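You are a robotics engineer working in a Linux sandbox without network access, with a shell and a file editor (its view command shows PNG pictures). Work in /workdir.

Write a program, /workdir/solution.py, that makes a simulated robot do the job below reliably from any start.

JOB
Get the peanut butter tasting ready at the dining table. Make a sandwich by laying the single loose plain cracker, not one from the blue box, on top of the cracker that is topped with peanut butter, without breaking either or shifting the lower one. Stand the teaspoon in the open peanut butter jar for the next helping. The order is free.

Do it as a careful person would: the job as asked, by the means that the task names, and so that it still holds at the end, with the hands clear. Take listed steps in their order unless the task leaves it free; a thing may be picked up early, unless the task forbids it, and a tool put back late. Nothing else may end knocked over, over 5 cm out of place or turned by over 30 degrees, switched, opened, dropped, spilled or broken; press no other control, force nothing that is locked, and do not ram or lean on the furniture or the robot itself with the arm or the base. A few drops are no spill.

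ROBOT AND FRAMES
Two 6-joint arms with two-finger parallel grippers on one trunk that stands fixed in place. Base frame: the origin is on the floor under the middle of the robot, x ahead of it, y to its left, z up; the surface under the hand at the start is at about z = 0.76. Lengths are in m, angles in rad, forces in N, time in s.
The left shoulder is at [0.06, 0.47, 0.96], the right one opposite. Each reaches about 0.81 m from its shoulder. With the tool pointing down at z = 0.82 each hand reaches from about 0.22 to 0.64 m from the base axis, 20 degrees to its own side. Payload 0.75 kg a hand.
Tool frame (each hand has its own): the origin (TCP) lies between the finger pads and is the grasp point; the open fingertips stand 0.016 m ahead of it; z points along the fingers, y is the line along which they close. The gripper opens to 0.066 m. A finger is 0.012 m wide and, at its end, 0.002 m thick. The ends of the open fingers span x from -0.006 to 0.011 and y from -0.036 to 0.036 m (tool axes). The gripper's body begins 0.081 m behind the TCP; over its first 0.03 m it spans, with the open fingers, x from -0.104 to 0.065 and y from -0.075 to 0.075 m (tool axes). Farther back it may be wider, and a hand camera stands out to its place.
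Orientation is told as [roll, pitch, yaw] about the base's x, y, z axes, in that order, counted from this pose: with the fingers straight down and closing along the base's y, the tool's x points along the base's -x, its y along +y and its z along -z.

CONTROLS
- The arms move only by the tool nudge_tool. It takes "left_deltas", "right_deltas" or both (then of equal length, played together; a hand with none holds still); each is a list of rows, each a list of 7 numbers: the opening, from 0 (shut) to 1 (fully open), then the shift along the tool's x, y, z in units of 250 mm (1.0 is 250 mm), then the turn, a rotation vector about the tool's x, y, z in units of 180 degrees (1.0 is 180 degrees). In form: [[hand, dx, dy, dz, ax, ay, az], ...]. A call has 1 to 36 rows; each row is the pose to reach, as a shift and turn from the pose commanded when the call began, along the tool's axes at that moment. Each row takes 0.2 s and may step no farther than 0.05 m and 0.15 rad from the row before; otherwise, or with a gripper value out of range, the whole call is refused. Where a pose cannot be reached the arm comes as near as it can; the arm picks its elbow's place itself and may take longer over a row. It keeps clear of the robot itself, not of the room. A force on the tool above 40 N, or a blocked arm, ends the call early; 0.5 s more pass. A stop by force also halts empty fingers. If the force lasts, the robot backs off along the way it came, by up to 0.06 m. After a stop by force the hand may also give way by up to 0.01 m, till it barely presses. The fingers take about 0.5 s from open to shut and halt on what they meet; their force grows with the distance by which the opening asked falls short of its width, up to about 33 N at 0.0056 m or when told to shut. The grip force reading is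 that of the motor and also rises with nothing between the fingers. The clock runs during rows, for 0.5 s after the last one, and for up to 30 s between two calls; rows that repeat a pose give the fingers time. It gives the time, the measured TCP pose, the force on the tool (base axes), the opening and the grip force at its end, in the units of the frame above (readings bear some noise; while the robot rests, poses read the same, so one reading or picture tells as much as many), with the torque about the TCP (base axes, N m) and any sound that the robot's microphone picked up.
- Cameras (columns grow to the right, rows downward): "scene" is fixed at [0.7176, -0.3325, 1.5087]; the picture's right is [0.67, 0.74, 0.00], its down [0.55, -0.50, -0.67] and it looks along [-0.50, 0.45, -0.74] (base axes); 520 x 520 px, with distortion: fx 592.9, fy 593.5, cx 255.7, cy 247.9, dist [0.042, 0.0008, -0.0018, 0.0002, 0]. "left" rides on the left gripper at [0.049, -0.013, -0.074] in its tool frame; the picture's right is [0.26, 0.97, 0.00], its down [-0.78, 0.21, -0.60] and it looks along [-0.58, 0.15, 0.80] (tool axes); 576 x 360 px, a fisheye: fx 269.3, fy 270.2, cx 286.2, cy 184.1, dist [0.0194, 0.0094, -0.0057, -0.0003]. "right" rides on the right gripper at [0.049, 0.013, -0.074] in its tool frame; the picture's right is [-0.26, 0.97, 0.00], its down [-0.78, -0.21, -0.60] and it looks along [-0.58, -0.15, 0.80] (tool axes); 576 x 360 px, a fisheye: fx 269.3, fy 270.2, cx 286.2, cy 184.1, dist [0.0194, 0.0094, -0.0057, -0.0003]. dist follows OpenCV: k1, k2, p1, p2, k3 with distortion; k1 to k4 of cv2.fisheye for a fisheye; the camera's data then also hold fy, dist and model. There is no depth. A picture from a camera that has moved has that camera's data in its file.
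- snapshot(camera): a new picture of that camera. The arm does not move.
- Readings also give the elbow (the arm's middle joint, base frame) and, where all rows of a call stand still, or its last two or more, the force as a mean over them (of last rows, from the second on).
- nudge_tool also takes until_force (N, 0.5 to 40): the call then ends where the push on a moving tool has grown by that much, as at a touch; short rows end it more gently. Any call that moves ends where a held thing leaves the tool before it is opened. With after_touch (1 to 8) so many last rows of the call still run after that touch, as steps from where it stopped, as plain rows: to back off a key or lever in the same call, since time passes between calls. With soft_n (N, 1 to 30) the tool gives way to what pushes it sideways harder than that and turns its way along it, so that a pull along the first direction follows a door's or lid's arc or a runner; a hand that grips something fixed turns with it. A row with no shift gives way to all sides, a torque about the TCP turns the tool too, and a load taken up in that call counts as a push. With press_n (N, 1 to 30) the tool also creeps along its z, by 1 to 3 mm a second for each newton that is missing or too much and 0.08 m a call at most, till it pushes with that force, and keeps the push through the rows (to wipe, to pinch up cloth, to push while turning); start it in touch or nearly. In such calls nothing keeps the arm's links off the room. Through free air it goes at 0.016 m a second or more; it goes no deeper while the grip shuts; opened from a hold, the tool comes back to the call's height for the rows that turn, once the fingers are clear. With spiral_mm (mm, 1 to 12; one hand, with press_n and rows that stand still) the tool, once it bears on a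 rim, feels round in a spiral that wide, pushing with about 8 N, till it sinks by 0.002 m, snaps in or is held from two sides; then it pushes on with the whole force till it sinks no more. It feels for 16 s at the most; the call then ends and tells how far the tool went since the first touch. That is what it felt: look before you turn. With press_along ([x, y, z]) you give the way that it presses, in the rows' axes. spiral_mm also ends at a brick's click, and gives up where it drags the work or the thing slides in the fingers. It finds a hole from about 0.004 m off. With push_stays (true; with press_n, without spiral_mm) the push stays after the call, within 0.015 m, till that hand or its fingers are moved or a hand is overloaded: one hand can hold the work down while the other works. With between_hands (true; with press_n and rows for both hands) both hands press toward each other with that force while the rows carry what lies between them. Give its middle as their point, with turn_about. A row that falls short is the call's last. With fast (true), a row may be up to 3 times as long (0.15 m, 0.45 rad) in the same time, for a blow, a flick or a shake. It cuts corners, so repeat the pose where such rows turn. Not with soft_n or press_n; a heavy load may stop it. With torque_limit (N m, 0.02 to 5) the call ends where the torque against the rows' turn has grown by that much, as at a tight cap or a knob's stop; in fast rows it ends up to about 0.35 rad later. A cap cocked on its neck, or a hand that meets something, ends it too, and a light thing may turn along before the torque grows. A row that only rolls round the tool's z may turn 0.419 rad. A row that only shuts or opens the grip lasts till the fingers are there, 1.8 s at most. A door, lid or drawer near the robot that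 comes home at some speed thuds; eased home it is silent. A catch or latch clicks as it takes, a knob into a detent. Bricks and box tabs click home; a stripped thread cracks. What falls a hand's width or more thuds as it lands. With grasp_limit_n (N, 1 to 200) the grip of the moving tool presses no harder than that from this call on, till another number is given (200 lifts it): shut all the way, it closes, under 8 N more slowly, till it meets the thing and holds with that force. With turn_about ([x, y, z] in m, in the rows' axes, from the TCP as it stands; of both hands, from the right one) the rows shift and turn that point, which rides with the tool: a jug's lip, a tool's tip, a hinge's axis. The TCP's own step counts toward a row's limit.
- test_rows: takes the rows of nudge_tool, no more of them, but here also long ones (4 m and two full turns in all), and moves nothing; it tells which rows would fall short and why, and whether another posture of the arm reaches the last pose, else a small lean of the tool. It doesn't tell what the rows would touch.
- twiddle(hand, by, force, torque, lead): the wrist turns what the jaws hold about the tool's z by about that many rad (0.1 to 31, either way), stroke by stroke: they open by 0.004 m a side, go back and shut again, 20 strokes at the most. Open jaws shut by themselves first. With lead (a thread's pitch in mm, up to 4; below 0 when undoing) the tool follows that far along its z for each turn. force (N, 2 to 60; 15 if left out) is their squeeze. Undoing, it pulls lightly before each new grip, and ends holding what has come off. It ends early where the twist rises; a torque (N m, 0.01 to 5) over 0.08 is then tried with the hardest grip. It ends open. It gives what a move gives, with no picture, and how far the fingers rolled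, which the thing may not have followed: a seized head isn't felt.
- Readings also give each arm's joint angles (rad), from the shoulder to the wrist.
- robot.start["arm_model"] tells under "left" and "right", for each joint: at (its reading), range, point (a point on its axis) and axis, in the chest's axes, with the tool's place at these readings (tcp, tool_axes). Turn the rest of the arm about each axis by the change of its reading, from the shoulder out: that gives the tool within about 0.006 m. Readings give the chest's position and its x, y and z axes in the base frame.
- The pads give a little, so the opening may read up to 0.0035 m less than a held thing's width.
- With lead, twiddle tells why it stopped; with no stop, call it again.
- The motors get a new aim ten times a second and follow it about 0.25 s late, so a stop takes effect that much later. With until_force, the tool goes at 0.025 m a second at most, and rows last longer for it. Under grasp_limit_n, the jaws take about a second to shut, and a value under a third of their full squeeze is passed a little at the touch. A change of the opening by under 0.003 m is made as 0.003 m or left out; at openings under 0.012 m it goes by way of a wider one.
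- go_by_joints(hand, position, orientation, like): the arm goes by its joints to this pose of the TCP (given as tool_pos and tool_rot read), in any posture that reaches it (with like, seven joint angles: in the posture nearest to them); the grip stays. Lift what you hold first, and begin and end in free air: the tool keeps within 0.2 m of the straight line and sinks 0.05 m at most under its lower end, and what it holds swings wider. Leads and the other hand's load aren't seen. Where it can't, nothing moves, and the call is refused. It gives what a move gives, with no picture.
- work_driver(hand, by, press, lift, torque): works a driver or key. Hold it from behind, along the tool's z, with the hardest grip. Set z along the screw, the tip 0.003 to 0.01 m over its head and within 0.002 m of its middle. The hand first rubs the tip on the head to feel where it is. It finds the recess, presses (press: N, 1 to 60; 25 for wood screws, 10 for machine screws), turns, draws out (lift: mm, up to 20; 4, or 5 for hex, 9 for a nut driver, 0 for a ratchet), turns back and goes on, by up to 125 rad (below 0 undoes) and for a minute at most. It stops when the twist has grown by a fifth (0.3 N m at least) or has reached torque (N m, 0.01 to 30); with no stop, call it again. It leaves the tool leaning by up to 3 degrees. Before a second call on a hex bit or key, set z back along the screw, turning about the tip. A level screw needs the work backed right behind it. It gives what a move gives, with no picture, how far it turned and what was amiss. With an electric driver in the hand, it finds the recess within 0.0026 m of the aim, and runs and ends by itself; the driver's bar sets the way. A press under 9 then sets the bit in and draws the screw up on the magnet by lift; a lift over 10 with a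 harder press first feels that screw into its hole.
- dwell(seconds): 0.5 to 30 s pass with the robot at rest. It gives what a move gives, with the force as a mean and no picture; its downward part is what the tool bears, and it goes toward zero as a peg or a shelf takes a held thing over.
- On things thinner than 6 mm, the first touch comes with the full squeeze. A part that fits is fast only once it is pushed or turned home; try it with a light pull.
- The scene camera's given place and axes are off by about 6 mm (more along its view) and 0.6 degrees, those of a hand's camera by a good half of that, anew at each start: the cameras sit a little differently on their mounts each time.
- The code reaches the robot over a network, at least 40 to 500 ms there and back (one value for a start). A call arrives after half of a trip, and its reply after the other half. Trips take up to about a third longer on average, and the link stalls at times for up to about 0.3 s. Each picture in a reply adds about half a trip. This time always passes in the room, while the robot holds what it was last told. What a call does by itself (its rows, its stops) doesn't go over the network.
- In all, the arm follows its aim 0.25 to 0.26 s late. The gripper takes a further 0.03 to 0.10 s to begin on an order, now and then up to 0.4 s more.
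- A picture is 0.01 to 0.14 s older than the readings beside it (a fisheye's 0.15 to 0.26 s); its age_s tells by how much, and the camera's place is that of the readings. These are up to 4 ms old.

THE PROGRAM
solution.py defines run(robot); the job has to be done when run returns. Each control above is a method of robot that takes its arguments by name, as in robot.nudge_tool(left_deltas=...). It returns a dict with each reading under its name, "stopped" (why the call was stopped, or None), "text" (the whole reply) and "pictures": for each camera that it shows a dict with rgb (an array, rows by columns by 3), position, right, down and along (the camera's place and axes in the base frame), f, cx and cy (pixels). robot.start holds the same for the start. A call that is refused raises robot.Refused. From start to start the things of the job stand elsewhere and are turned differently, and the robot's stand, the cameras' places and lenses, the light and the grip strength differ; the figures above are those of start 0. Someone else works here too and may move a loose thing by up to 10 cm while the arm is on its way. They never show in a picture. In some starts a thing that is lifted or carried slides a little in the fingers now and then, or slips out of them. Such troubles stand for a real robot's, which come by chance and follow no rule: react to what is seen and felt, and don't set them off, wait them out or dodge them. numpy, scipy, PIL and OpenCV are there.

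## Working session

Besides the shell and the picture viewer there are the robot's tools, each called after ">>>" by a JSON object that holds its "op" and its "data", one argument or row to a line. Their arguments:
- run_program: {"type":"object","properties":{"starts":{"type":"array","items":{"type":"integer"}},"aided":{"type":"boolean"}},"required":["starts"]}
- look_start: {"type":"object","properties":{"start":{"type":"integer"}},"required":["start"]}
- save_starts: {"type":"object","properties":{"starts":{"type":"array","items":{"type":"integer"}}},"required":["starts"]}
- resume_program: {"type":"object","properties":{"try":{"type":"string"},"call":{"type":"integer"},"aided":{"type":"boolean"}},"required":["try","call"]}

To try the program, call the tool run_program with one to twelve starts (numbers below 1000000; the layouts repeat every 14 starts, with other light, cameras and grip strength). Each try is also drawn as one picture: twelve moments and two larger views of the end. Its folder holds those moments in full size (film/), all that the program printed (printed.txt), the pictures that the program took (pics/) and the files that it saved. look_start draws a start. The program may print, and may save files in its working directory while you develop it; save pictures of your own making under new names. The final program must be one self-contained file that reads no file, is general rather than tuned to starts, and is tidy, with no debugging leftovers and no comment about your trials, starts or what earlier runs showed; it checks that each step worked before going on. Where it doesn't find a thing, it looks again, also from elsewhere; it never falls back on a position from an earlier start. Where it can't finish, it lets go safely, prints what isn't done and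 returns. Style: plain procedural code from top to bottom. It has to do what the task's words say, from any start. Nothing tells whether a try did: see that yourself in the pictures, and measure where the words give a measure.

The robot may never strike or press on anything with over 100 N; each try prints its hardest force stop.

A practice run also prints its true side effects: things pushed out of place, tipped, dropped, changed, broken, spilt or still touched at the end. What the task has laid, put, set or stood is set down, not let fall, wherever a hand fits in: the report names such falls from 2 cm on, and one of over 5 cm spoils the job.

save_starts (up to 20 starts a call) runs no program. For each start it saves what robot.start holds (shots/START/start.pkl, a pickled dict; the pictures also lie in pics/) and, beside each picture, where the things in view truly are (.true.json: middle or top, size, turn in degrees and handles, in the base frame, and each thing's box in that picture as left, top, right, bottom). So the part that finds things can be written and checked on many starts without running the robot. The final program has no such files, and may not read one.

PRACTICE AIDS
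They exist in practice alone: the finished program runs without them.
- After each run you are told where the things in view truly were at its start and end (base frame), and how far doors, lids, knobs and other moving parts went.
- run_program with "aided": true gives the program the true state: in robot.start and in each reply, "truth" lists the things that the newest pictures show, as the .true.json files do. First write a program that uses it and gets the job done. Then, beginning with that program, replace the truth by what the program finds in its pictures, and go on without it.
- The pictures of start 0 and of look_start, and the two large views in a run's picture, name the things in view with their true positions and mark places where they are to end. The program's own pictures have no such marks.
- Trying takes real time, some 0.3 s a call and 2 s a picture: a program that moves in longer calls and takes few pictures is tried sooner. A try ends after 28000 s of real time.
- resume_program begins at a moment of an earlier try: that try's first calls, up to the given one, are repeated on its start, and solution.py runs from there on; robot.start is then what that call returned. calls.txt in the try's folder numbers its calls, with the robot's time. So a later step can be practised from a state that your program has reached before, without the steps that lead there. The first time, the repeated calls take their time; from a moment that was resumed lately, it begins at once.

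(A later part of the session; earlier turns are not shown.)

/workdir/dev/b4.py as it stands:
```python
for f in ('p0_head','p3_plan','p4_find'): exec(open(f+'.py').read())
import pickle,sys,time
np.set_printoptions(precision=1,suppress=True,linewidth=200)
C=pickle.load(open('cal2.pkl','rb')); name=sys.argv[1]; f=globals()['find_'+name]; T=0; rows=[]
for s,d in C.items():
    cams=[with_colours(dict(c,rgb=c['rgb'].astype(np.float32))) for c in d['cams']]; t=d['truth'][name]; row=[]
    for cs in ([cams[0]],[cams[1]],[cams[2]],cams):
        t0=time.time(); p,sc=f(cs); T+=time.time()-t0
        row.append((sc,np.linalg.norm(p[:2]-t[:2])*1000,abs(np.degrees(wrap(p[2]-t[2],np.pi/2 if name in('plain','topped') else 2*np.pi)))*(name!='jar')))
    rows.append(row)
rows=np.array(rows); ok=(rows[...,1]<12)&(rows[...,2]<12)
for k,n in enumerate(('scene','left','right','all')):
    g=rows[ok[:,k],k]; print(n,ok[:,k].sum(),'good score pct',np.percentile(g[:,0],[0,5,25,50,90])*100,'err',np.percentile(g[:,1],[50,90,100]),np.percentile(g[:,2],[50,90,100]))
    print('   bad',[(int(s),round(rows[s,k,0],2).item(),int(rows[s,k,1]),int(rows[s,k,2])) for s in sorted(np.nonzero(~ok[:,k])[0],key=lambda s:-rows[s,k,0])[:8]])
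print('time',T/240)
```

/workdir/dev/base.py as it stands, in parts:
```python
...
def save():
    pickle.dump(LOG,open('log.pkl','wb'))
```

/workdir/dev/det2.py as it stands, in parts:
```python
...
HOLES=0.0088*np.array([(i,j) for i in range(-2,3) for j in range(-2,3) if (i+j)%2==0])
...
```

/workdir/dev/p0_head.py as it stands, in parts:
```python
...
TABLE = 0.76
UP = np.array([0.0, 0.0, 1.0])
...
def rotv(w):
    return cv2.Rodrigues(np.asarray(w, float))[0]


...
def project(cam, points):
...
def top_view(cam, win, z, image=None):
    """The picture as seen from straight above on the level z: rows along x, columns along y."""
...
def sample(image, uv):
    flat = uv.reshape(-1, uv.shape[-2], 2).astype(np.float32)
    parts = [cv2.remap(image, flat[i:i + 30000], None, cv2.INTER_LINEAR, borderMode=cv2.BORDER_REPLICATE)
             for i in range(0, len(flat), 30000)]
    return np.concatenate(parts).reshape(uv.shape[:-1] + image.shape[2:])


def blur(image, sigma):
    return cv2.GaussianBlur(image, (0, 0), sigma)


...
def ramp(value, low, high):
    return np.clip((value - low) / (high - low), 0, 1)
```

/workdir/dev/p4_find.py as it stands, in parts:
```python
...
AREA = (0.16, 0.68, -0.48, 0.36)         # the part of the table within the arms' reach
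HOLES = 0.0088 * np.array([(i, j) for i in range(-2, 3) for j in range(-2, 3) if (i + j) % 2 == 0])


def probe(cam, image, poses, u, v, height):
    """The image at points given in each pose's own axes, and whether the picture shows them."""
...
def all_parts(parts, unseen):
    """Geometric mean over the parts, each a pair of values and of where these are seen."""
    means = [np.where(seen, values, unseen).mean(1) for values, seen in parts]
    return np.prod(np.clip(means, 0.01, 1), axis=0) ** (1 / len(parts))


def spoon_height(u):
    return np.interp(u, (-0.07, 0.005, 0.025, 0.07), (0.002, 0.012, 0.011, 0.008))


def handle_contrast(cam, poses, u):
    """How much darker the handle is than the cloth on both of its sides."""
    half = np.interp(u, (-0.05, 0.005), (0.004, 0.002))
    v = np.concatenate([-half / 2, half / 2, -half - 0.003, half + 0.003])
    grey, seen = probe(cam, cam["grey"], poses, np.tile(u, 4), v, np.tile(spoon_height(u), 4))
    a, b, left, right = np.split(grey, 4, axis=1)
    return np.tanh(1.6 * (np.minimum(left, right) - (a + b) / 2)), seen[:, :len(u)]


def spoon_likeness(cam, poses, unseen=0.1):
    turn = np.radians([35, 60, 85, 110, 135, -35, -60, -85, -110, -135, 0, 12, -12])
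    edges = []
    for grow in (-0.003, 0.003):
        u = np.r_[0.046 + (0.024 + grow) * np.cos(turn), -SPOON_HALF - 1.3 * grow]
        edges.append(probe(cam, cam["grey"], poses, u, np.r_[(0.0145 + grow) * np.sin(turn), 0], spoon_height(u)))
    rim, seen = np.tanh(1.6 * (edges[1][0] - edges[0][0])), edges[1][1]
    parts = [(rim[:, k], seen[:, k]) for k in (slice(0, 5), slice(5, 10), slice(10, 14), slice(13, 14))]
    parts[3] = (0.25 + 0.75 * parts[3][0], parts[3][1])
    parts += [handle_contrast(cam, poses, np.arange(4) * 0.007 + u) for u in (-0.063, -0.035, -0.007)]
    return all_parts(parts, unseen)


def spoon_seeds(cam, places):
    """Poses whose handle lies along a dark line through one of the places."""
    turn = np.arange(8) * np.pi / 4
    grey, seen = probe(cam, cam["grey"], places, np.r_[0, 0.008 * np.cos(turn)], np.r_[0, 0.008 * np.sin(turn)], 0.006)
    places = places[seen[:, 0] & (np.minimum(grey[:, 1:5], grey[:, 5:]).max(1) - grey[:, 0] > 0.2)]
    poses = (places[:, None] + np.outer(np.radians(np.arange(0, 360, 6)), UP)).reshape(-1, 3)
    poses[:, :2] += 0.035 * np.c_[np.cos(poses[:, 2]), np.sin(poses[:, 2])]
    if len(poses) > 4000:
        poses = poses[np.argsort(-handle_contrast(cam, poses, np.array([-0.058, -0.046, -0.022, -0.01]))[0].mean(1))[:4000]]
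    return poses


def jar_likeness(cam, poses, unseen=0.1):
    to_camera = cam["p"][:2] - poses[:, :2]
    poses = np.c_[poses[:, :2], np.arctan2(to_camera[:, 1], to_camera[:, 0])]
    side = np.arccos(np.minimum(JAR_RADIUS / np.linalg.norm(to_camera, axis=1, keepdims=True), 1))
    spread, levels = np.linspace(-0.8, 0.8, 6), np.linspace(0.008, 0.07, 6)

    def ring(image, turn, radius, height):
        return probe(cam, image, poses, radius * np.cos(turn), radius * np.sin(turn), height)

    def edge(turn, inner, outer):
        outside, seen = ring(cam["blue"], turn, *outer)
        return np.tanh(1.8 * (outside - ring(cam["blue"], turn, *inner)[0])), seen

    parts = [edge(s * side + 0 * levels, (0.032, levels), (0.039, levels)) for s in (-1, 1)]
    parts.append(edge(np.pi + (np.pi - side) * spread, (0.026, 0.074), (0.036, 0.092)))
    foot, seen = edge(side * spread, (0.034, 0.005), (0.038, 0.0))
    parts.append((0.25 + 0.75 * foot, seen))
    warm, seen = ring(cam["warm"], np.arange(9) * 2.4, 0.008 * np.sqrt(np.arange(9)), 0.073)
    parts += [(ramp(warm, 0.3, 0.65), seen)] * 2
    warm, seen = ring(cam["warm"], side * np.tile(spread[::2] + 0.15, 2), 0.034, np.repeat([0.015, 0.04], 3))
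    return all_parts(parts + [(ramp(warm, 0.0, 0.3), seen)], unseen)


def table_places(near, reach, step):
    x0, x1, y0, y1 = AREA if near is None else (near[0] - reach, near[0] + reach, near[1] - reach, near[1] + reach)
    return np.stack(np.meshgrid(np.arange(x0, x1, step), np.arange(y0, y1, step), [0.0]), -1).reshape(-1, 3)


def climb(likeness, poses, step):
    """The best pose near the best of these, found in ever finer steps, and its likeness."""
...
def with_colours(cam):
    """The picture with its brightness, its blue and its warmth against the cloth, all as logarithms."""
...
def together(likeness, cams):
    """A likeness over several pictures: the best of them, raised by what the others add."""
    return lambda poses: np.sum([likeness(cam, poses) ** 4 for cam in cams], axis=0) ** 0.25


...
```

View /workdir/pics/a.png

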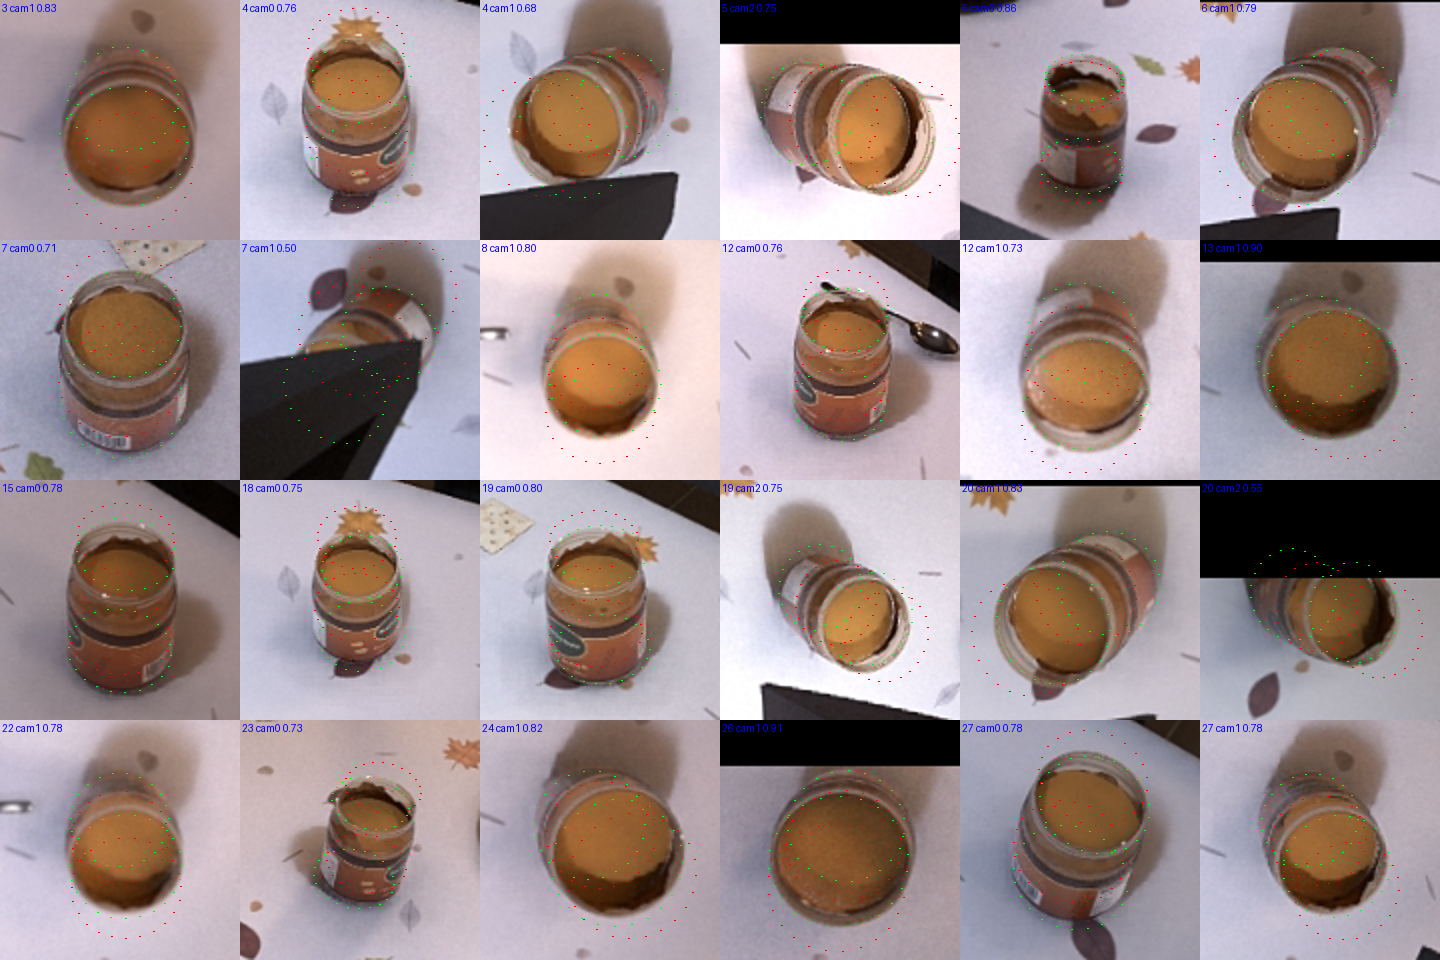

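```bash
cd /workdir/dev && cat > b6.py <<'E'
for f in ('p0_head','p3_plan','p4_find'): exec(open(f+'.py').read())
import pickle,sys,time
from PIL import Image, ImageDraw
np.set_printoptions(precision=2,suppress=True,linewidth=220)
C=pickle.load(open('cal2.pkl','rb')); rows=[[],[]]; rr=[[],[]]
H=np.arange(-0.012,0.125,0.001); R=np.interp(H,(0.07,0.085),(0.036,0.032))
for s,d in C.items():
    cams=[with_colours(dict(c,rgb=c['rgb'].astype(np.float32))) for c in d['cams']]; t=d['truth']['jar']
    for k,c in enumerate(cams[:2]):
        a=c['p'][:2]-t[:2]; pose=np.array([[t[0],t[1],np.arctan2(a[1],a[0])]])
        T,HH=np.meshgrid(np.linspace(-0.7,0.7,16),H[::-1]); RR=R[::-1,None]+0*T
        v,_=probe(c,c['rgb'],pose,(RR*np.cos(T)).ravel(),(RR*np.sin(T)).ravel(),HH.ravel()); rows[k].append(v.reshape(T.shape+(3,)))
        T,RR=np.meshgrid(np.linspace(-1.2,1.2,16),np.arange(0.015,0.045,0.00025))
        v,_=probe(c,c['rgb'],pose,(RR*np.cos(T)).ravel(),(RR*np.sin(T)).ravel(),0.096); rr[k].append(v.reshape(T.shape+(3,)))
im=np.concatenate([np.concatenate(r[:44],1) for r in rows+rr],0).clip(0,255).astype(np.uint8)
Image.fromarray(im).resize((im.shape[1]*2,im.shape[0]*2)).save('/workdir/pics/a.png')
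E
python3 b6.py
```

```text
(no output)
```

View /workdir/pics/a.png

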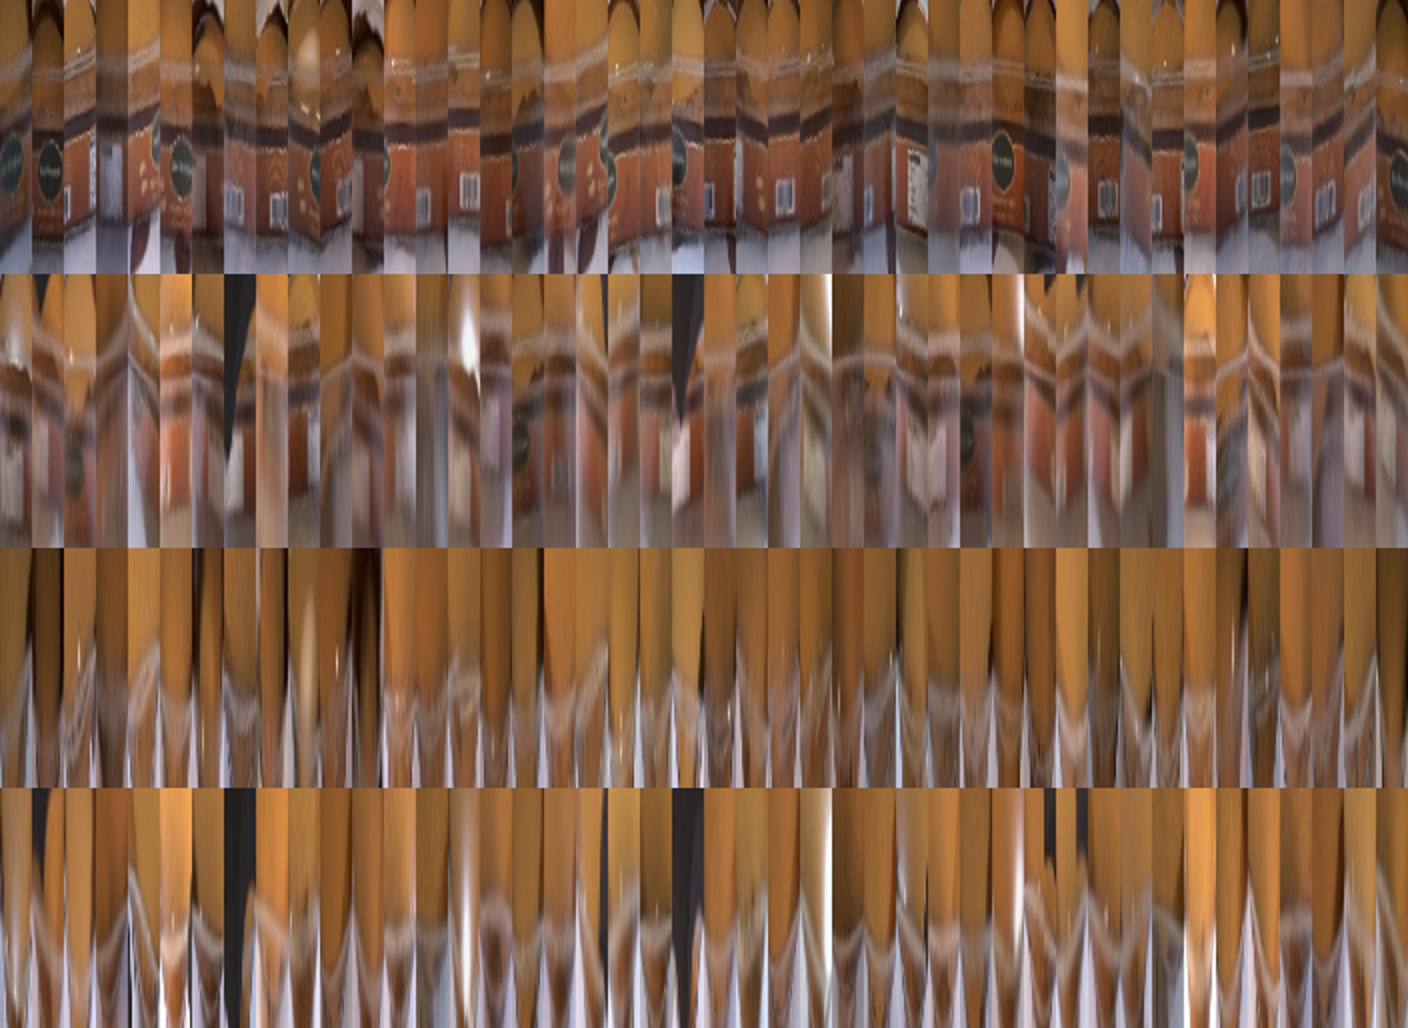

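```bash
cd /workdir/dev && python3 - <<'E'
s=open('p4_find.py').read()
old=s[s.index("    warm, seen = ring(cam[\"warm\"], np.arange(9) * 2.4"):s.index("def table_places")]
new='''    warm, seen = ring(cam["warm"], np.arange(9) * 2.4, 0.008 * np.sqrt(np.arange(9)), 0.073)
    parts += [(ramp(warm, 0.3, 0.65), seen)] * 2
    (inside, seen), (glass, _) = (ring(cam["warm"], side * spread, radius, 0.093) for radius in (0.028, 0.0335))
    parts += [(0.1 + 0.9 * np.tanh(4 * (inside - glass)), seen)] * 2
    (above, seen), (band, _) = (ring(cam["grey"], side * spread, 0.0355, height) for height in (0.068, 0.059))
    parts.append((0.3 + 0.7 * np.tanh(4 * (above - band)), seen))
    warm, seen = ring(cam["warm"], side * np.tile(spread[::2] + 0.15, 2), 0.034, np.repeat([0.015, 0.04], 3))
    return all_parts(parts + [(ramp(warm, 0.0, 0.3), seen)], unseen)


'''
open('p4_find.py','w').write(s.replace(old,new))
E
python3 b5.py; python3 b4.py jar
```

```text
0 60 60 along [-6.6 -4.8  0.2  4.3  9.3] across [-6.7 -2.7  1.4  5.9  8.5] [58.4 67.3 78.7 87.7]
1 60 58 along [-7.7 -4.9  0.2  4.2 11.4] across [-6.9 -5.8  0.1  4.8  6.7] [57.1 64.7 72.4 80.3]
2 47 32 along [-6.8 -5.7 -0.7  2.5  6.7] across [-6.2 -3.2  0.2  3.5  8.5] [53.9 69.8 78.7 86.5]
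2
scene 60 good score pct [58.4 65.6 74.3 78.7 87.7] err [ 3.5  6.9 10.8] [0. 0. 0.]
   bad []
left 58 good score pct [57.1 62.8 67.7 72.4 80.3] err [ 3.9  7.4 11.4] [0. 0. 0.]
   bad [(7, 0.44, 37, 0), (21, 0.43, 32, 0)]
right 39 good score pct [37.3 44.1 64.2 75.4 86.5] err [3.6 6.7 8.6] [0. 0. 0.]
   bad [(23, 0.56, 597, 0), (59, 0.49, 596, 0), (57, 0.45, 240, 0), (40, 0.44, 321, 0), (2, 0.43, 207, 0), (34, 0.43, 15, 0), (27, 0.4, 624, 0), (22, 0.4, 361, 0)]
all 60 good score pct [ 66.6  79.1  90.3  94.3 108.5] err [3.2 6.5 8.8] [0. 0. 0.]
   bad []
time 0.20758406122525533
```

```bash
cd /workdir/dev && cat > b7.py <<'E'
for f in ('p0_head','p3_plan','p4_find'): exec(open(f+'.py').read())
import pickle,sys,time
from PIL import Image, ImageDraw
C=pickle.load(open('cal2.pkl','rb')); rows=[]
U,V=np.meshgrid(np.arange(-48,48)*0.001,np.arange(-48,48)*0.001,indexing='ij')
for name,k in (('topped',0),('topped',2),('plain',0),('plain',2)):
  for a in (0,15):
    r=[]
    for s in range(a,a+15):
        d=C[s]; c=dict(d['cams'][k]); c['rgb']=c['rgb'].astype(np.float32); t=d['truth'][name]
        v,ok=probe(c,c['rgb'],t[None],U.ravel(),V.ravel(),0.004); r.append((v*ok[...,None]).reshape(96,96,3))
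    rows.append(np.concatenate(r,1))
im=np.concatenate(rows).clip(0,255).astype(np.uint8); Image.fromarray(im).save('/workdir/pics/a.png')
E
python3 b7.py
```

```text
(no output)
```

View /workdir/pics/a.png

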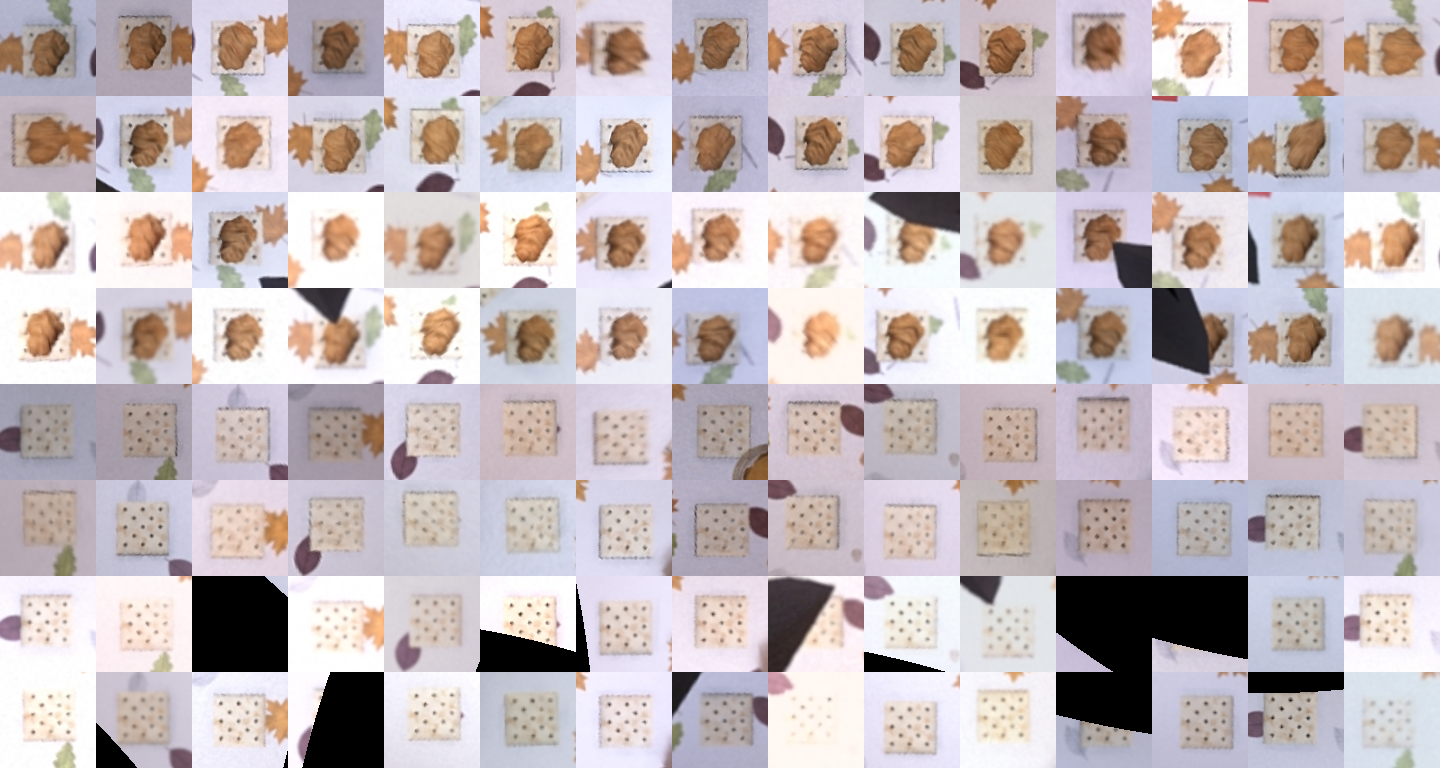

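```bash
cd /workdir/dev && cat > b8.py <<'E'
for f in ('p0_head','p3_plan','p4_find'): exec(open(f+'.py').read())
import pickle,sys,time
from PIL import Image, ImageDraw
np.set_printoptions(precision=2,suppress=True,linewidth=220)
C=pickle.load(open('cal2.pkl','rb')); rows=[]
U,V=np.meshgrid(np.arange(-80,81)*0.0005,np.arange(-80,81)*0.0005,indexing='ij')
out=[]
for name,h in (('topped',0.007),('topped',0.004),('plain',0.004)):
    T=[]
    for s,d in C.items():
      for k in (0,):
        c=with_colours(dict(d['cams'][k],rgb=d['cams'][k]['rgb'].astype(np.float32))); t=d['truth'][name]
        T.append((c,t.copy()))
    def get(c,t,key='blue',h=h): return probe(c,c[key],t[None],U.ravel(),V.ravel(),h)[0].reshape(U.shape+c[key].shape[2:])
    for it in range(3):
        M=np.mean([get(c,t) for c,t in T],0).astype(np.float32); ds=[]
        for c,t in T:
            s=cv2.matchTemplate(get(c,t).astype(np.float32),M[22:-22,22:-22],cv2.TM_CCOEFF_NORMED); i,j=np.unravel_index(s.argmax(),s.shape)
            ds.append(np.array([i-22,j-22])*0.0005)
        ds=np.array(ds); ds-=ds.mean(0)
        for (c,t),d in zip(T,ds): t[:2]+=rotv(t[2]*UP)[:2,:2]@d
    M=np.mean([get(c,t,'rgb') for c,t in T],0); out.append(M)
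    B=np.mean([get(c,t,'blue') for c,t in T],0); W=np.mean([get(c,t,'warm') for c,t in T],0); G=np.mean([get(c,t,'grey') for c,t in T],0)
    print(name,h,'warm',W[80,::6],'\n blue',B[80,::6],'\n grey',G[80,::6])
    if h==0.007:
        r=np.arange(0,0.03,0.0002); 
        print([round(float(r[np.argmax(sample(B.astype(np.float32),np.c_[80+r*np.sin(a)/0.0005,80+r*np.cos(a)/0.0005][None])[0]>0.5*(B[80,80]-0.2))])*1000,1) for a in np.radians(np.arange(0,360,22.5))])
im=np.concatenate(out,1).clip(0,255).astype(np.uint8); im=Image.fromarray(im).resize((161*9,161*3),Image.BICUBIC); D=ImageDraw.Draw(im)
for k in (1,2):
    for a,b in list(HOLES)+[(0.0265*i,0.0265*j) for i in(-1,1) for j in (-1,1)]: x,y=(161*k+80.5+b/0.0005)*3,(80.5+a/0.0005)*3; D.ellipse((x-1,y-1,x+1,y+1),fill=(255,0,0))
im.save('/workdir/pics/a.png')
E
python3 b8.py
```

```text
topped 0.007 warm [0.23 0.23 0.21 0.16 0.13 0.17 0.26 0.3  0.41 0.67 0.77 0.76 0.75 0.75 0.74 0.74 0.73 0.74 0.73 0.58 0.3  0.16 0.12 0.12 0.12 0.12 0.12] 
 blue [-0.34 -0.33 -0.26 -0.21 -0.17 -0.22 -0.34 -0.48 -0.74 -1.08 -1.11 -1.04 -1.01 -1.   -1.   -1.01 -1.02 -1.06 -1.1  -0.99 -0.52 -0.19 -0.16 -0.23 -0.2  -0.17 -0.15] 
 grey [-0.08 -0.08 -0.05 -0.04 -0.04 -0.04 -0.08 -0.18 -0.34 -0.42 -0.35 -0.28 -0.26 -0.25 -0.25 -0.27 -0.28 -0.32 -0.37 -0.4  -0.21 -0.03 -0.03 -0.09 -0.06 -0.03 -0.02]
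[22.8, 20.6, 16.8, 16.8, 19.8, 22.4, 23.4, 23.8, 22.2, 21.0, 19.6, 17.6, 17.8, 17.2, 23.2, 24.6]
topped 0.004 warm [0.23 0.23 0.2  0.16 0.13 0.18 0.25 0.29 0.44 0.7  0.77 0.76 0.75 0.74 0.74 0.74 0.73 0.74 0.74 0.63 0.34 0.17 0.13 0.13 0.13 0.13 0.12] 
 blue [-0.34 -0.33 -0.26 -0.2  -0.18 -0.22 -0.34 -0.5  -0.83 -1.12 -1.11 -1.04 -1.   -0.99 -1.   -1.02 -1.02 -1.05 -1.09 -1.04 -0.59 -0.19 -0.16 -0.23 -0.2  -0.17 -0.15] 
 grey [-0.08 -0.08 -0.05 -0.04 -0.04 -0.04 -0.09 -0.2  -0.39 -0.42 -0.34 -0.28 -0.25 -0.25 -0.25 -0.27 -0.29 -0.31 -0.35 -0.41 -0.25 -0.03 -0.03 -0.1  -0.06 -0.03 -0.01]
plain 0.004 warm [ 0.   -0.   -0.    0.02  0.1   0.21  0.25  0.25  0.2   0.19  0.19  0.19  0.18  0.2   0.2   0.24  0.25  0.22  0.19  0.2   0.18  0.16  0.12  0.08  0.07  0.07  0.08] 
 blue [-0.11 -0.1  -0.11 -0.14 -0.2  -0.3  -0.36 -0.49 -0.33 -0.21 -0.21 -0.21 -0.23 -0.43 -0.3  -0.3  -0.32 -0.25 -0.25 -0.45 -0.25 -0.21 -0.23 -0.17 -0.15 -0.15 -0.15] 
 grey [-0.08 -0.08 -0.08 -0.1  -0.1  -0.1  -0.11 -0.24 -0.12 -0.02 -0.02 -0.02 -0.05 -0.23 -0.1  -0.06 -0.06 -0.03 -0.06 -0.25 -0.08 -0.05 -0.11 -0.08 -0.07 -0.06 -0.06]
```

View /workdir/pics/a.png

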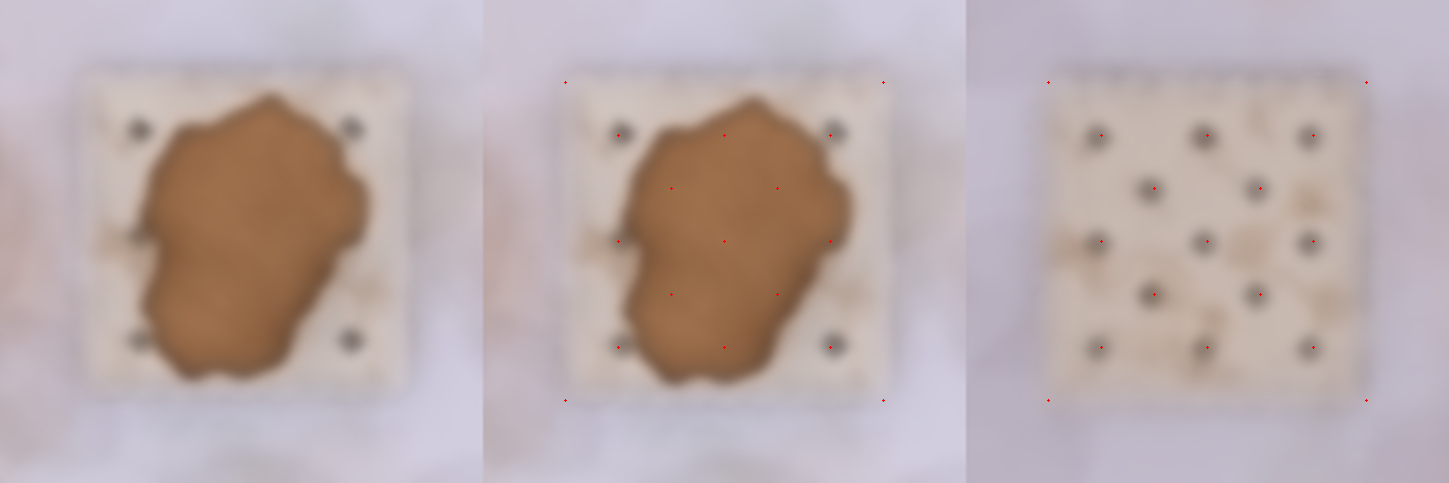

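```bash
cd /workdir/dev && python3 - <<'E'
s=open('p4_find.py').read()
s=s.replace('''HOLES = 0.0088 * np.array([(i, j) for i in range(-2, 3) for j in range(-2, 3) if (i + j) % 2 == 0])
''','''HOLES = 0.0088 * np.array([(i, j) for i in range(-2, 3) for j in range(-2, 3) if (i + j) % 2 == 0])
DOLLOP = 0.001 * np.array([23, 21, 17, 17, 20, 22, 23, 23, 22, 21, 19, 17, 17, 17, 23, 25])   # its radius all round
''')
s=s.replace('''def table_places(''','''def topped_likeness(cam, poses, unseen=0.1):
    turn = np.arange(16) * np.pi / 8
    (inside, _), (outside, seen) = (probe(cam, cam["blue"], poses, r * np.cos(turn), r * np.sin(turn), 0.005)
                                    for r in (DOLLOP - 0.0025, DOLLOP + 0.0025))
    outline = np.tanh(2 * (outside - inside))
    parts = [(outline[:, k:k + 4], seen[:, k:k + 4]) for k in (0, 4, 8, 12)]
    warm, seen = probe(cam, cam["warm"], poses, 0.65 * DOLLOP * np.cos(turn), 0.65 * DOLLOP * np.sin(turn), 0.009)
    parts += [(ramp(warm, 0.25, 0.5), seen)] * 2
    u, v = np.array([(i, j) for i in (-1, 1) for j in (-1, 1)]).T
    (hole, _), (corner, seen) = (probe(cam, cam["grey"], poses, u * r, v * r, 0.004) for r in (0.0176, 0.022))
    parts += [(ramp(corner, -0.6, -0.3), seen), (0.3 + 0.7 * np.tanh(8 * (corner - hole)), seen)]
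    along = np.tile([-0.021, 0.021], 4)
    u, v = np.repeat([1, -1, 0, 0], 2), np.repeat([0, 0, 1, -1], 2)
    (crust, _), (cloth, seen) = (probe(cam, cam["warm"], poses, u * r + abs(v) * along, v * r + abs(u) * along, 0.003)
                                 for r in (0.024, 0.03))
    return all_parts(parts + [(0.3 + 0.7 * np.tanh(12 * (crust - cloth)), seen)], unseen)


def match_holes(cam, area, height, res, yaws):
    """The pose in the area at which the plain cracker's holes fit best, and how well."""
    x0, x1, y0, y1 = np.array(area) + [-0.03, 0.03, -0.03, 0.03]
    view, seen = top_view(cam, (x0, y0, int((x1 - x0) / res), int((y1 - y0) / res), res), TABLE + height)
    grey = np.log(view[..., 1:].mean(2) + 30)
    spots = (blur(grey, 0.003 / res) - blur(grey, 0.001 / res)) * seen
    spots /= np.sqrt(blur(spots * spots, 0.005 / res) + 0.004 ** 2)
    n = int(0.03 / res)
    X, Y = np.mgrid[-n:n + 1, -n:n + 1] * res
    best = (np.zeros(3), 0.0)
    for yaw in yaws:
        U, V = X * np.cos(yaw) + Y * np.sin(yaw), Y * np.cos(yaw) - X * np.sin(yaw)
        face = (np.maximum(np.abs(U), np.abs(V)) < 0.0225).astype(np.float32)
        holes = sum(np.exp(-((U - u) ** 2 + (V - v) ** 2) / (2 * 0.0017 ** 2)) for u, v in HOLES)
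        holes = ((holes - holes[face > 0].mean()) * face).astype(np.float32)
        power = np.maximum(cv2.matchTemplate(spots * spots, face, cv2.TM_CCORR), 0) + 0.05 * face.sum()
        fit = cv2.matchTemplate(spots, holes / np.linalg.norm(holes), cv2.TM_CCORR) / np.sqrt(power)
        i, j = np.unravel_index(np.argmax(fit), fit.shape)
        if fit[i, j] > best[1]:
            best = (np.array([x0 + (i + n) * res, y0 + (j + n) * res, yaw]), float(fit[i, j]))
    return best


def area_around(near, reach):
    return AREA if near is None else (near[0] - reach, near[0] + reach, near[1] - reach, near[1] + reach)


def table_places(''')
s=s.replace('''    x0, x1, y0, y1 = AREA if near is None else (near[0] - reach, near[0] + reach, near[1] - reach, near[1] + reach)
    return np.stack''','''    x0, x1, y0, y1 = area_around(near, reach)
    return np.stack''')
s=s.rstrip()+'''


def find_topped(cams, near=None, reach=0.0):
    places = table_places(near, reach, 0.003)
    turn = np.arange(6) * np.pi / 3
    warm = [probe(cam, cam["warm"], places, 0.011 * np.cos(turn), 0.011 * np.sin(turn), 0.009)[0] for cam in cams]
    places = places[np.argsort(-np.minimum(warm, 0.5).mean(2).max(0))[:2500]]
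    poses = (places[:, None] + np.outer(np.radians(np.arange(0, 360, 15)), UP)).reshape(-1, 3)
    return climb(together(topped_likeness, cams), poses, (0.0015, 0.0015, 0.08))


def find_plain(cams, near=None, reach=0.0, height=0.004):
    fits = [(*match_holes(cam, area_around(near, reach), height, 0.001, np.radians(np.arange(0, 90, 6))), cam) for cam in cams]
    pose, _, cam = max(fits, key=lambda fit: fit[1])
    return match_holes(cam, area_around(pose, 0.003), height, 0.0004, pose[2] + np.radians(np.arange(-4, 5)))
'''
open('p4_find.py','w').write(s+'\n\n')
E
sed -i "s/np.pi\/2 if name in('plain','topped')/np.pi\/2 if name in('plain',)/" b4.py
(python3 b4.py plain > /tmp/o1 &  python3 b4.py topped > /tmp/o2; wait); cat /tmp/o1 /tmp/o2
python3 - <<'E'
import json,glob
T={}
for s in range(60):
    for f in glob.glob(f'/workdir/shots/{s}/pics/*.true.json'):
        for x in json.load(open(f))['things']:
            if 'size' in x: T.setdefault(x['name'],{})[s%14]=(x['centre'],x['size'],x['foot_top_z'][1])
import numpy as np
for n,d in T.items():
    c=np.array([v[0] for v in d.values()]); print(n,len(d),c.min(0)[:2],c.max(0)[:2],list(d.values())[0][1:])
E
```

```text
scene 60 good score pct [48.8 72.1 75.7 79.7 86.8] err [3.5 6.5 8.2] [0. 1. 2.]
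   bad []
left 54 good score pct [51.3 64.9 80.2 83.6 87.3] err [3.6 6.6 7.5] [0. 1. 1.]
   bad [(52, 0.64, 18, 0), (38, 0.47, 20, 0), (22, 0.4, 142, 11), (50, 0.39, 419, 2), (8, 0.39, 137, 13), (36, 0.38, 333, 27)]
right 51 good score pct [52.6 64.8 85.7 87.1 89.3] err [3.1 6.4 8.8] [0. 1. 1.]
   bad [(18, 0.42, 517, 10), (8, 0.41, 22, 3), (12, 0.41, 328, 6), (36, 0.4, 450, 33), (50, 0.4, 379, 43), (53, 0.39, 353, 39), (11, 0.37, 275, 26), (2, 0.36, 266, 25)]
all 60 good score pct [79.9 81.5 85.5 87.1 89.4] err [3.2 6.5 8.8] [0. 1. 1.]
   bad []
time 0.26786999106407167
scene 58 good score pct [79.3 85.  90.6 92.4 94.8] err [3.8 7.3 9.3] [1.4 2.7 4.3]
   bad [(3, 0.74, 7, 175), (23, 0.63, 239, 97)]
left 9 good score pct [84.1 84.1 84.9 88.1 90.4] err [4.2 8.4 8.6] [1.1 2.3 2.9]
   bad [(30, 0.79, 377, 69), (38, 0.74, 445, 143), (50, 0.74, 244, 56), (52, 0.74, 466, 113), (6, 0.73, 428, 122), (2, 0.73, 365, 66), (55, 0.72, 392, 34), (20, 0.71, 427, 124)]
right 55 good score pct [53.5 75.2 80.7 85.4 92.2] err [ 3.5  7.2 10.3] [1.1 2.5 6.2]
   bad [(10, 0.8, 509, 86), (23, 0.63, 578, 70), (54, 0.62, 637, 59), (27, 0.62, 325, 80), (9, 0.57, 249, 51)]
all 55 good score pct [ 93.4  98.2 102.  105.7 114.8] err [3.9 7.2 9.7] [1.1 2.4 2.9]
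   bad [(31, 0.78, 12, 172), (51, 0.73, 295, 127), (5, 0.72, 244, 103), (59, 0.68, 160, 89), (37, 0.66, 297, 136)]
time 0.6047552307446797
plain cracker 14 [ 0.293 -0.293] [ 0.447 -0.013] ([0.053, 0.053, 0.004], 0.764)
topped cracker 14 [ 0.471 -0.314] [ 0.548 -0.136] ([0.053, 0.053, 0.004], 0.764)
teaspoon 14 [ 0.261 -0.085] [0.396 0.154] ([0.14, 0.029, 0.014], 0.774)
peanut butter jar 14 [ 0.329 -0.091] [0.485 0.175] ([0.072, 0.071, 0.096], 0.856)
mini pumpkin 14 [ 0.39  -0.628] [ 0.44  -0.428] ([0.109, 0.109, 0.07], 0.992)
jar lid 12 [ 0.599 -0.156] [0.649 0.044] ([0.073, 0.073, 0.018], 0.779)
silk flower bunch 12 [ 0.374 -0.755] [ 0.424 -0.555] ([0.288, 0.231, 0.242], 1.17)
snack plate 11 [0.565 0.185] [0.615 0.385] ([0.2, 0.197, 0.02], 0.78)
pepper shaker cap 10 [ 0.603 -0.582] [ 0.653 -0.382] ([0.041, 0.041, 0.054], 0.891)
pine cone 11 [ 0.629 -0.609] [ 0.679 -0.409] ([0.08, 0.08, 0.093], 0.99)
vase 9 [ 0.38  -0.749] [ 0.43  -0.549] ([0.11, 0.104, 0.109], 1.031)
pepper shaker 6 [ 0.603 -0.582] [ 0.603 -0.482] ([0.054, 0.054, 0.118], 0.885)
toaster 9 [ 0.388 -0.701] [ 0.438 -0.501] ([0.174, 0.264, 0.162], 0.922)
painted pumpkin 2 [ 0.592 -0.718] [ 0.642 -0.668] ([0.107, 0.107, 0.079], 1.023)
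mug 1 [0.54  0.365] [0.54  0.365] ([0.116, 0.078, 0.095], 0.855)
salt shaker cap 3 [ 0.663 -0.582] [ 0.663 -0.482] ([0.041, 0.041, 0.054], 0.891)
vinegar cruet cap 1 [ 0.605 -0.642] [ 0.605 -0.642] ([0.041, 0.041, 0.054], 0.891)
```

```bash
cd /workdir/dev && python3 - <<'E'
s=open('p4_find.py').read()
a=s.index('def find_topped'); b=s.index('def find_plain')
s=s[:a]+'''def dollop_seeds(cam, places):
    """Poses at the places where something warm lies in a paler ring."""
    turn = np.arange(8) * np.pi / 4
    (warm, seen), (core, _), (ring, _) = (probe(cam, cam[image], places, r * np.cos(turn), r * np.sin(turn), 0.006)
                                          for image, r in (("warm", 0.013), ("blue", 0.013), ("blue", 0.026)))
    blob = seen.all(1) * ramp(warm, 0.25, 0.5).mean(1) ** 2 * np.tanh(2 * (ring - core)).mean(1)
    return (places[np.argsort(-blob)[:150], None] + np.outer(np.radians(np.arange(0, 360, 10)), UP)).reshape(-1, 3)


def find_topped(cams, near=None, reach=0.0):
    seeds = np.concatenate([dollop_seeds(cam, table_places(near, reach, 0.0025)) for cam in cams])
    return climb(together(topped_likeness, cams), seeds, (0.0012, 0.0012, 0.06))


'''+s[b:]
s=s.replace('''    parts += [(ramp(corner, -0.6, -0.3), seen), (0.3 + 0.7 * np.tanh(8 * (corner - hole)), seen)]''','''    parts += [(ramp(corner, -0.6, -0.3), seen), (0.15 + 0.85 * np.tanh(12 * (corner - hole)), seen)]''')
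s=s.replace('''    return all_parts(parts + [(0.3 + 0.7 * np.tanh(12 * (crust - cloth)), seen)], unseen)''','''    return all_parts(parts + [(0.15 + 0.85 * np.tanh(12 * (crust - cloth)), seen)], unseen)''')
s=s.replace('''    parts = [(outline[:, k:k + 4], seen[:, k:k + 4]) for k in (0, 4, 8, 12)]
    warm, seen = probe(cam, cam["warm"], poses, 0.65 * DOLLOP * np.cos(turn), 0.65 * DOLLOP * np.sin(turn), 0.009)
    parts += [(ramp(warm, 0.25, 0.5), seen)] * 2''','''    parts = [(outline * np.roll(np.abs(outline), 1, axis=1), seen)] * 2
    warm, seen = probe(cam, cam["warm"], poses, 0.65 * DOLLOP * np.cos(turn), 0.65 * DOLLOP * np.sin(turn), 0.009)
    parts.append((ramp(warm, 0.25, 0.5), seen))''')
open('p4_find.py','w').write(s)
E
python3 b4.py topped
```

```text
scene 60 good score pct [65.5 80.3 86.2 89.1 92.5] err [3.8 7.3 9.2] [1.9 3.5 4. ]
   bad []
left 9 good score pct [75.7 76.5 78.6 82.3 86.2] err [4.4 8.4 8.5] [1.6 3.  3.4]
   bad [(30, 0.7, 378, 69), (38, 0.66, 471, 82), (2, 0.65, 363, 74), (55, 0.64, 398, 76), (52, 0.64, 472, 89), (39, 0.63, 319, 20), (50, 0.63, 246, 79), (0, 0.63, 307, 148)]
right 52 good score pct [50.4 62.2 74.6 78.5 88.8] err [3.9 6.7 9.8] [1.3 2.4 4. ]
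   bad [(38, 0.74, 513, 29), (10, 0.73, 510, 54), (29, 0.66, 441, 115), (9, 0.6, 475, 63), (54, 0.6, 475, 67), (30, 0.56, 435, 139), (23, 0.52, 579, 72), (59, 0.45, 361, 165)]
all 60 good score pct [ 84.8  90.4  95.5  99.  107.7] err [3.6 6.5 9.7] [1.2 2.6 3.9]
   bad []
time 0.29122136533260345
```

```bash
cd /workdir/dev && cat > b9.py <<'E'
for f in ('p0_head','p3_plan','p4_find'): exec(open(f+'.py').read())
import pickle,sys,time
from PIL import Image, ImageDraw
C=pickle.load(open('cal2.pkl','rb')); tiles=[]
for name,s,k in eval(sys.argv[1]):
    c=with_colours(dict(C[s]['cams'][k],rgb=C[s]['cams'][k]['rgb'].astype(np.float32))); p,sc=globals()['find_'+name]([c]); t=C[s]['truth'][name]
    for pose in (p,t):
        im=Image.fromarray(c['rgb'].astype(np.uint8)); u=project(c,[pose[0],pose[1],0.765]).astype(int); Z=2
        im=im.crop((u[0]-60,u[1]-60,u[0]+60,u[1]+60)).resize((120*Z,120*Z),Image.BICUBIC); D=ImageDraw.Draw(im)
        D.text((2,2),f'{name} {s} cam{k} {sc:.2f}' if pose is p else f'true {globals()["find_"+name]([c],t,0.01 if name!="spoon" else 0.045)[1]:.2f}',fill=(255,0,0)); tiles.append(im)
W=Image.new('RGB',(240*6,240*((len(tiles)+5)//6)))
for i,t in enumerate(tiles): W.paste(t,(i%6*240,i//6*240))
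W.save('/workdir/pics/a.png')
E
python3 b9.py "[('topped',38,2),('topped',10,2),('topped',29,2),('topped',30,1),('topped',38,1),('topped',2,1),('spoon',28,0),('spoon',32,0),('spoon',55,0)]"
```

```text
(no output)
```

View /workdir/pics/a.png

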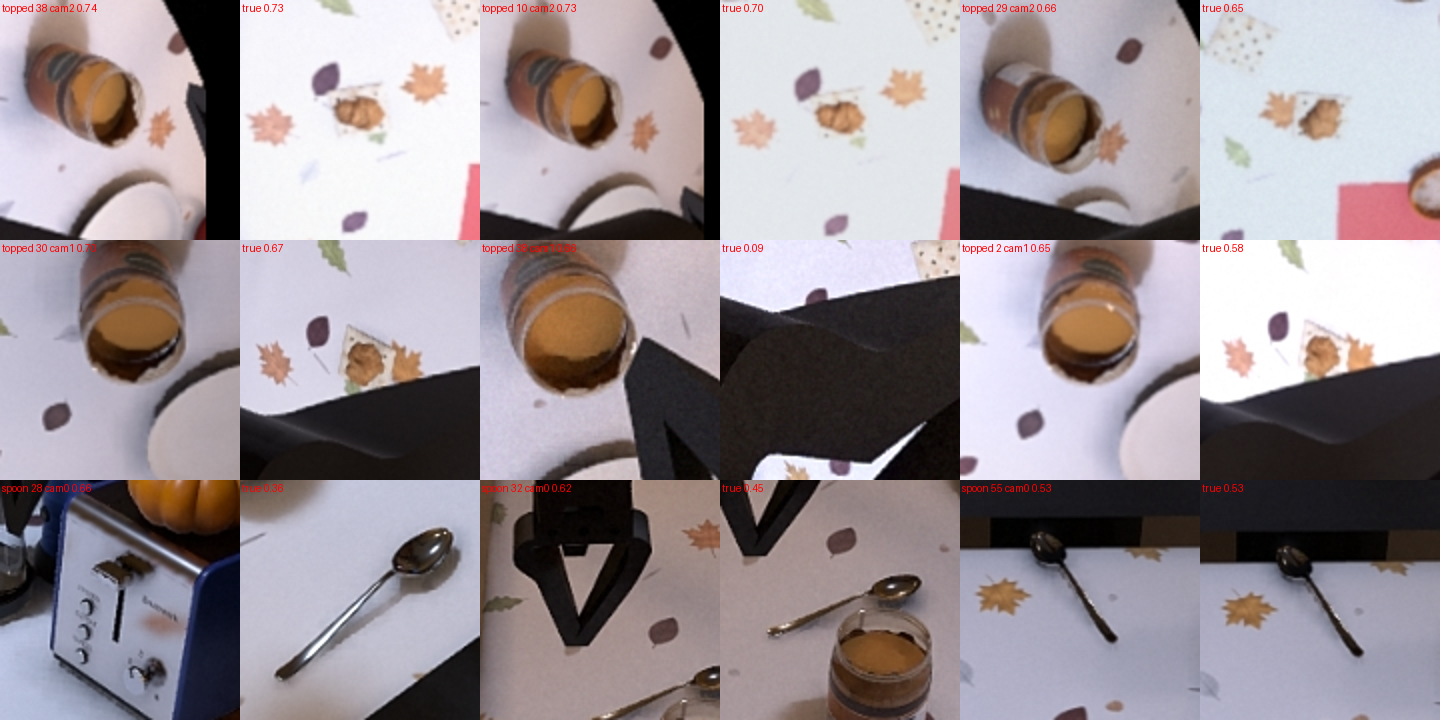

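```bash
cd /workdir/dev && python3 - <<'E'
s=open('p4_find.py').read()
a=s.index('def handle_contrast'); b=s.index('def spoon_likeness')
s=s[:a]+'''def handle_contrast(cam, poses, u):
    """How much the handle, dark or glinting, stands out from the cloth on both of its sides."""
    half = np.interp(u, (-0.05, 0.005), (0.004, 0.002))
    v = np.concatenate([-0.65 * half, 0 * half, 0.65 * half, -half - 0.003, half + 0.003])
    grey, seen = probe(cam, cam["grey"], poses, np.tile(u, 5), v, np.tile(spoon_height(u), 5))
    *across, left, right = np.split(grey, 5, axis=1)
    dark = np.minimum(left, right) - np.array(across)
    glint = np.array(across) - np.maximum(left, right)
    stands_out = np.maximum(dark, np.minimum(2 * glint, dark.max(0)))
    return np.tanh(1.1 * (stands_out.mean(0) + dark.max(0))) * ramp(np.minimum(left, right), -1.5, -0.9), seen[:, :len(u)]


'''+s[b:]
s=s.replace('''    grey, seen = probe(cam, cam["grey"], places, np.r_[0, 0.008 * np.cos(turn)], np.r_[0, 0.008 * np.sin(turn)], 0.006)
    places = places[seen[:, 0] & (np.minimum(grey[:, 1:5], grey[:, 5:]).max(1) - grey[:, 0] > 0.2)]''','''    grey, seen = probe(cam, cam["grey"], places, np.r_[0, 0.008 * np.cos(turn)], np.r_[0, 0.008 * np.sin(turn)], 0.006)
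    places = places[seen[:, 0] & (np.minimum(grey[:, 1:5], grey[:, 5:]).max(1) - grey[:, 0] > 0.15)]''')
open('p4_find.py','w').write(s)
E
python3 b4.py spoon
```

```text
scene 58 good score pct [41.  55.9 79.3 86.7 94.1] err [3.8 7.7 9.2] [0.6 1.4 2.3]
   bad [(28, 0.69, 703, 29), (55, 0.55, 16, 0)]
left 50 good score pct [33.7 37.5 61.4 75.9 91.4] err [ 3.5  7.6 10.2] [0.6 1.8 3.1]
   bad [(40, 0.35, 6, 169), (54, 0.33, 6, 170), (12, 0.32, 7, 168), (28, 0.28, 256, 19), (55, 0.26, 324, 59), (59, 0.25, 328, 170), (13, 0.25, 371, 62), (41, 0.25, 368, 61)]
right 37 good score pct [26.5 35.9 59.3 69.2 83.6] err [ 3.9  8.1 10.1] [0.7 1.7 4.7]
   bad [(28, 0.56, 675, 18), (31, 0.41, 7, 169), (45, 0.4, 7, 170), (49, 0.4, 579, 13), (5, 0.33, 603, 4), (27, 0.32, 473, 156), (39, 0.32, 6, 173), (13, 0.31, 476, 154)]
all 58 good score pct [ 42.5  69.2  89.4  97.4 109.6] err [3.3 7.  9.5] [0.4 1.3 1.6]
   bad [(28, 0.69, 703, 29), (55, 0.55, 16, 0)]
time 0.2767521858215332
```

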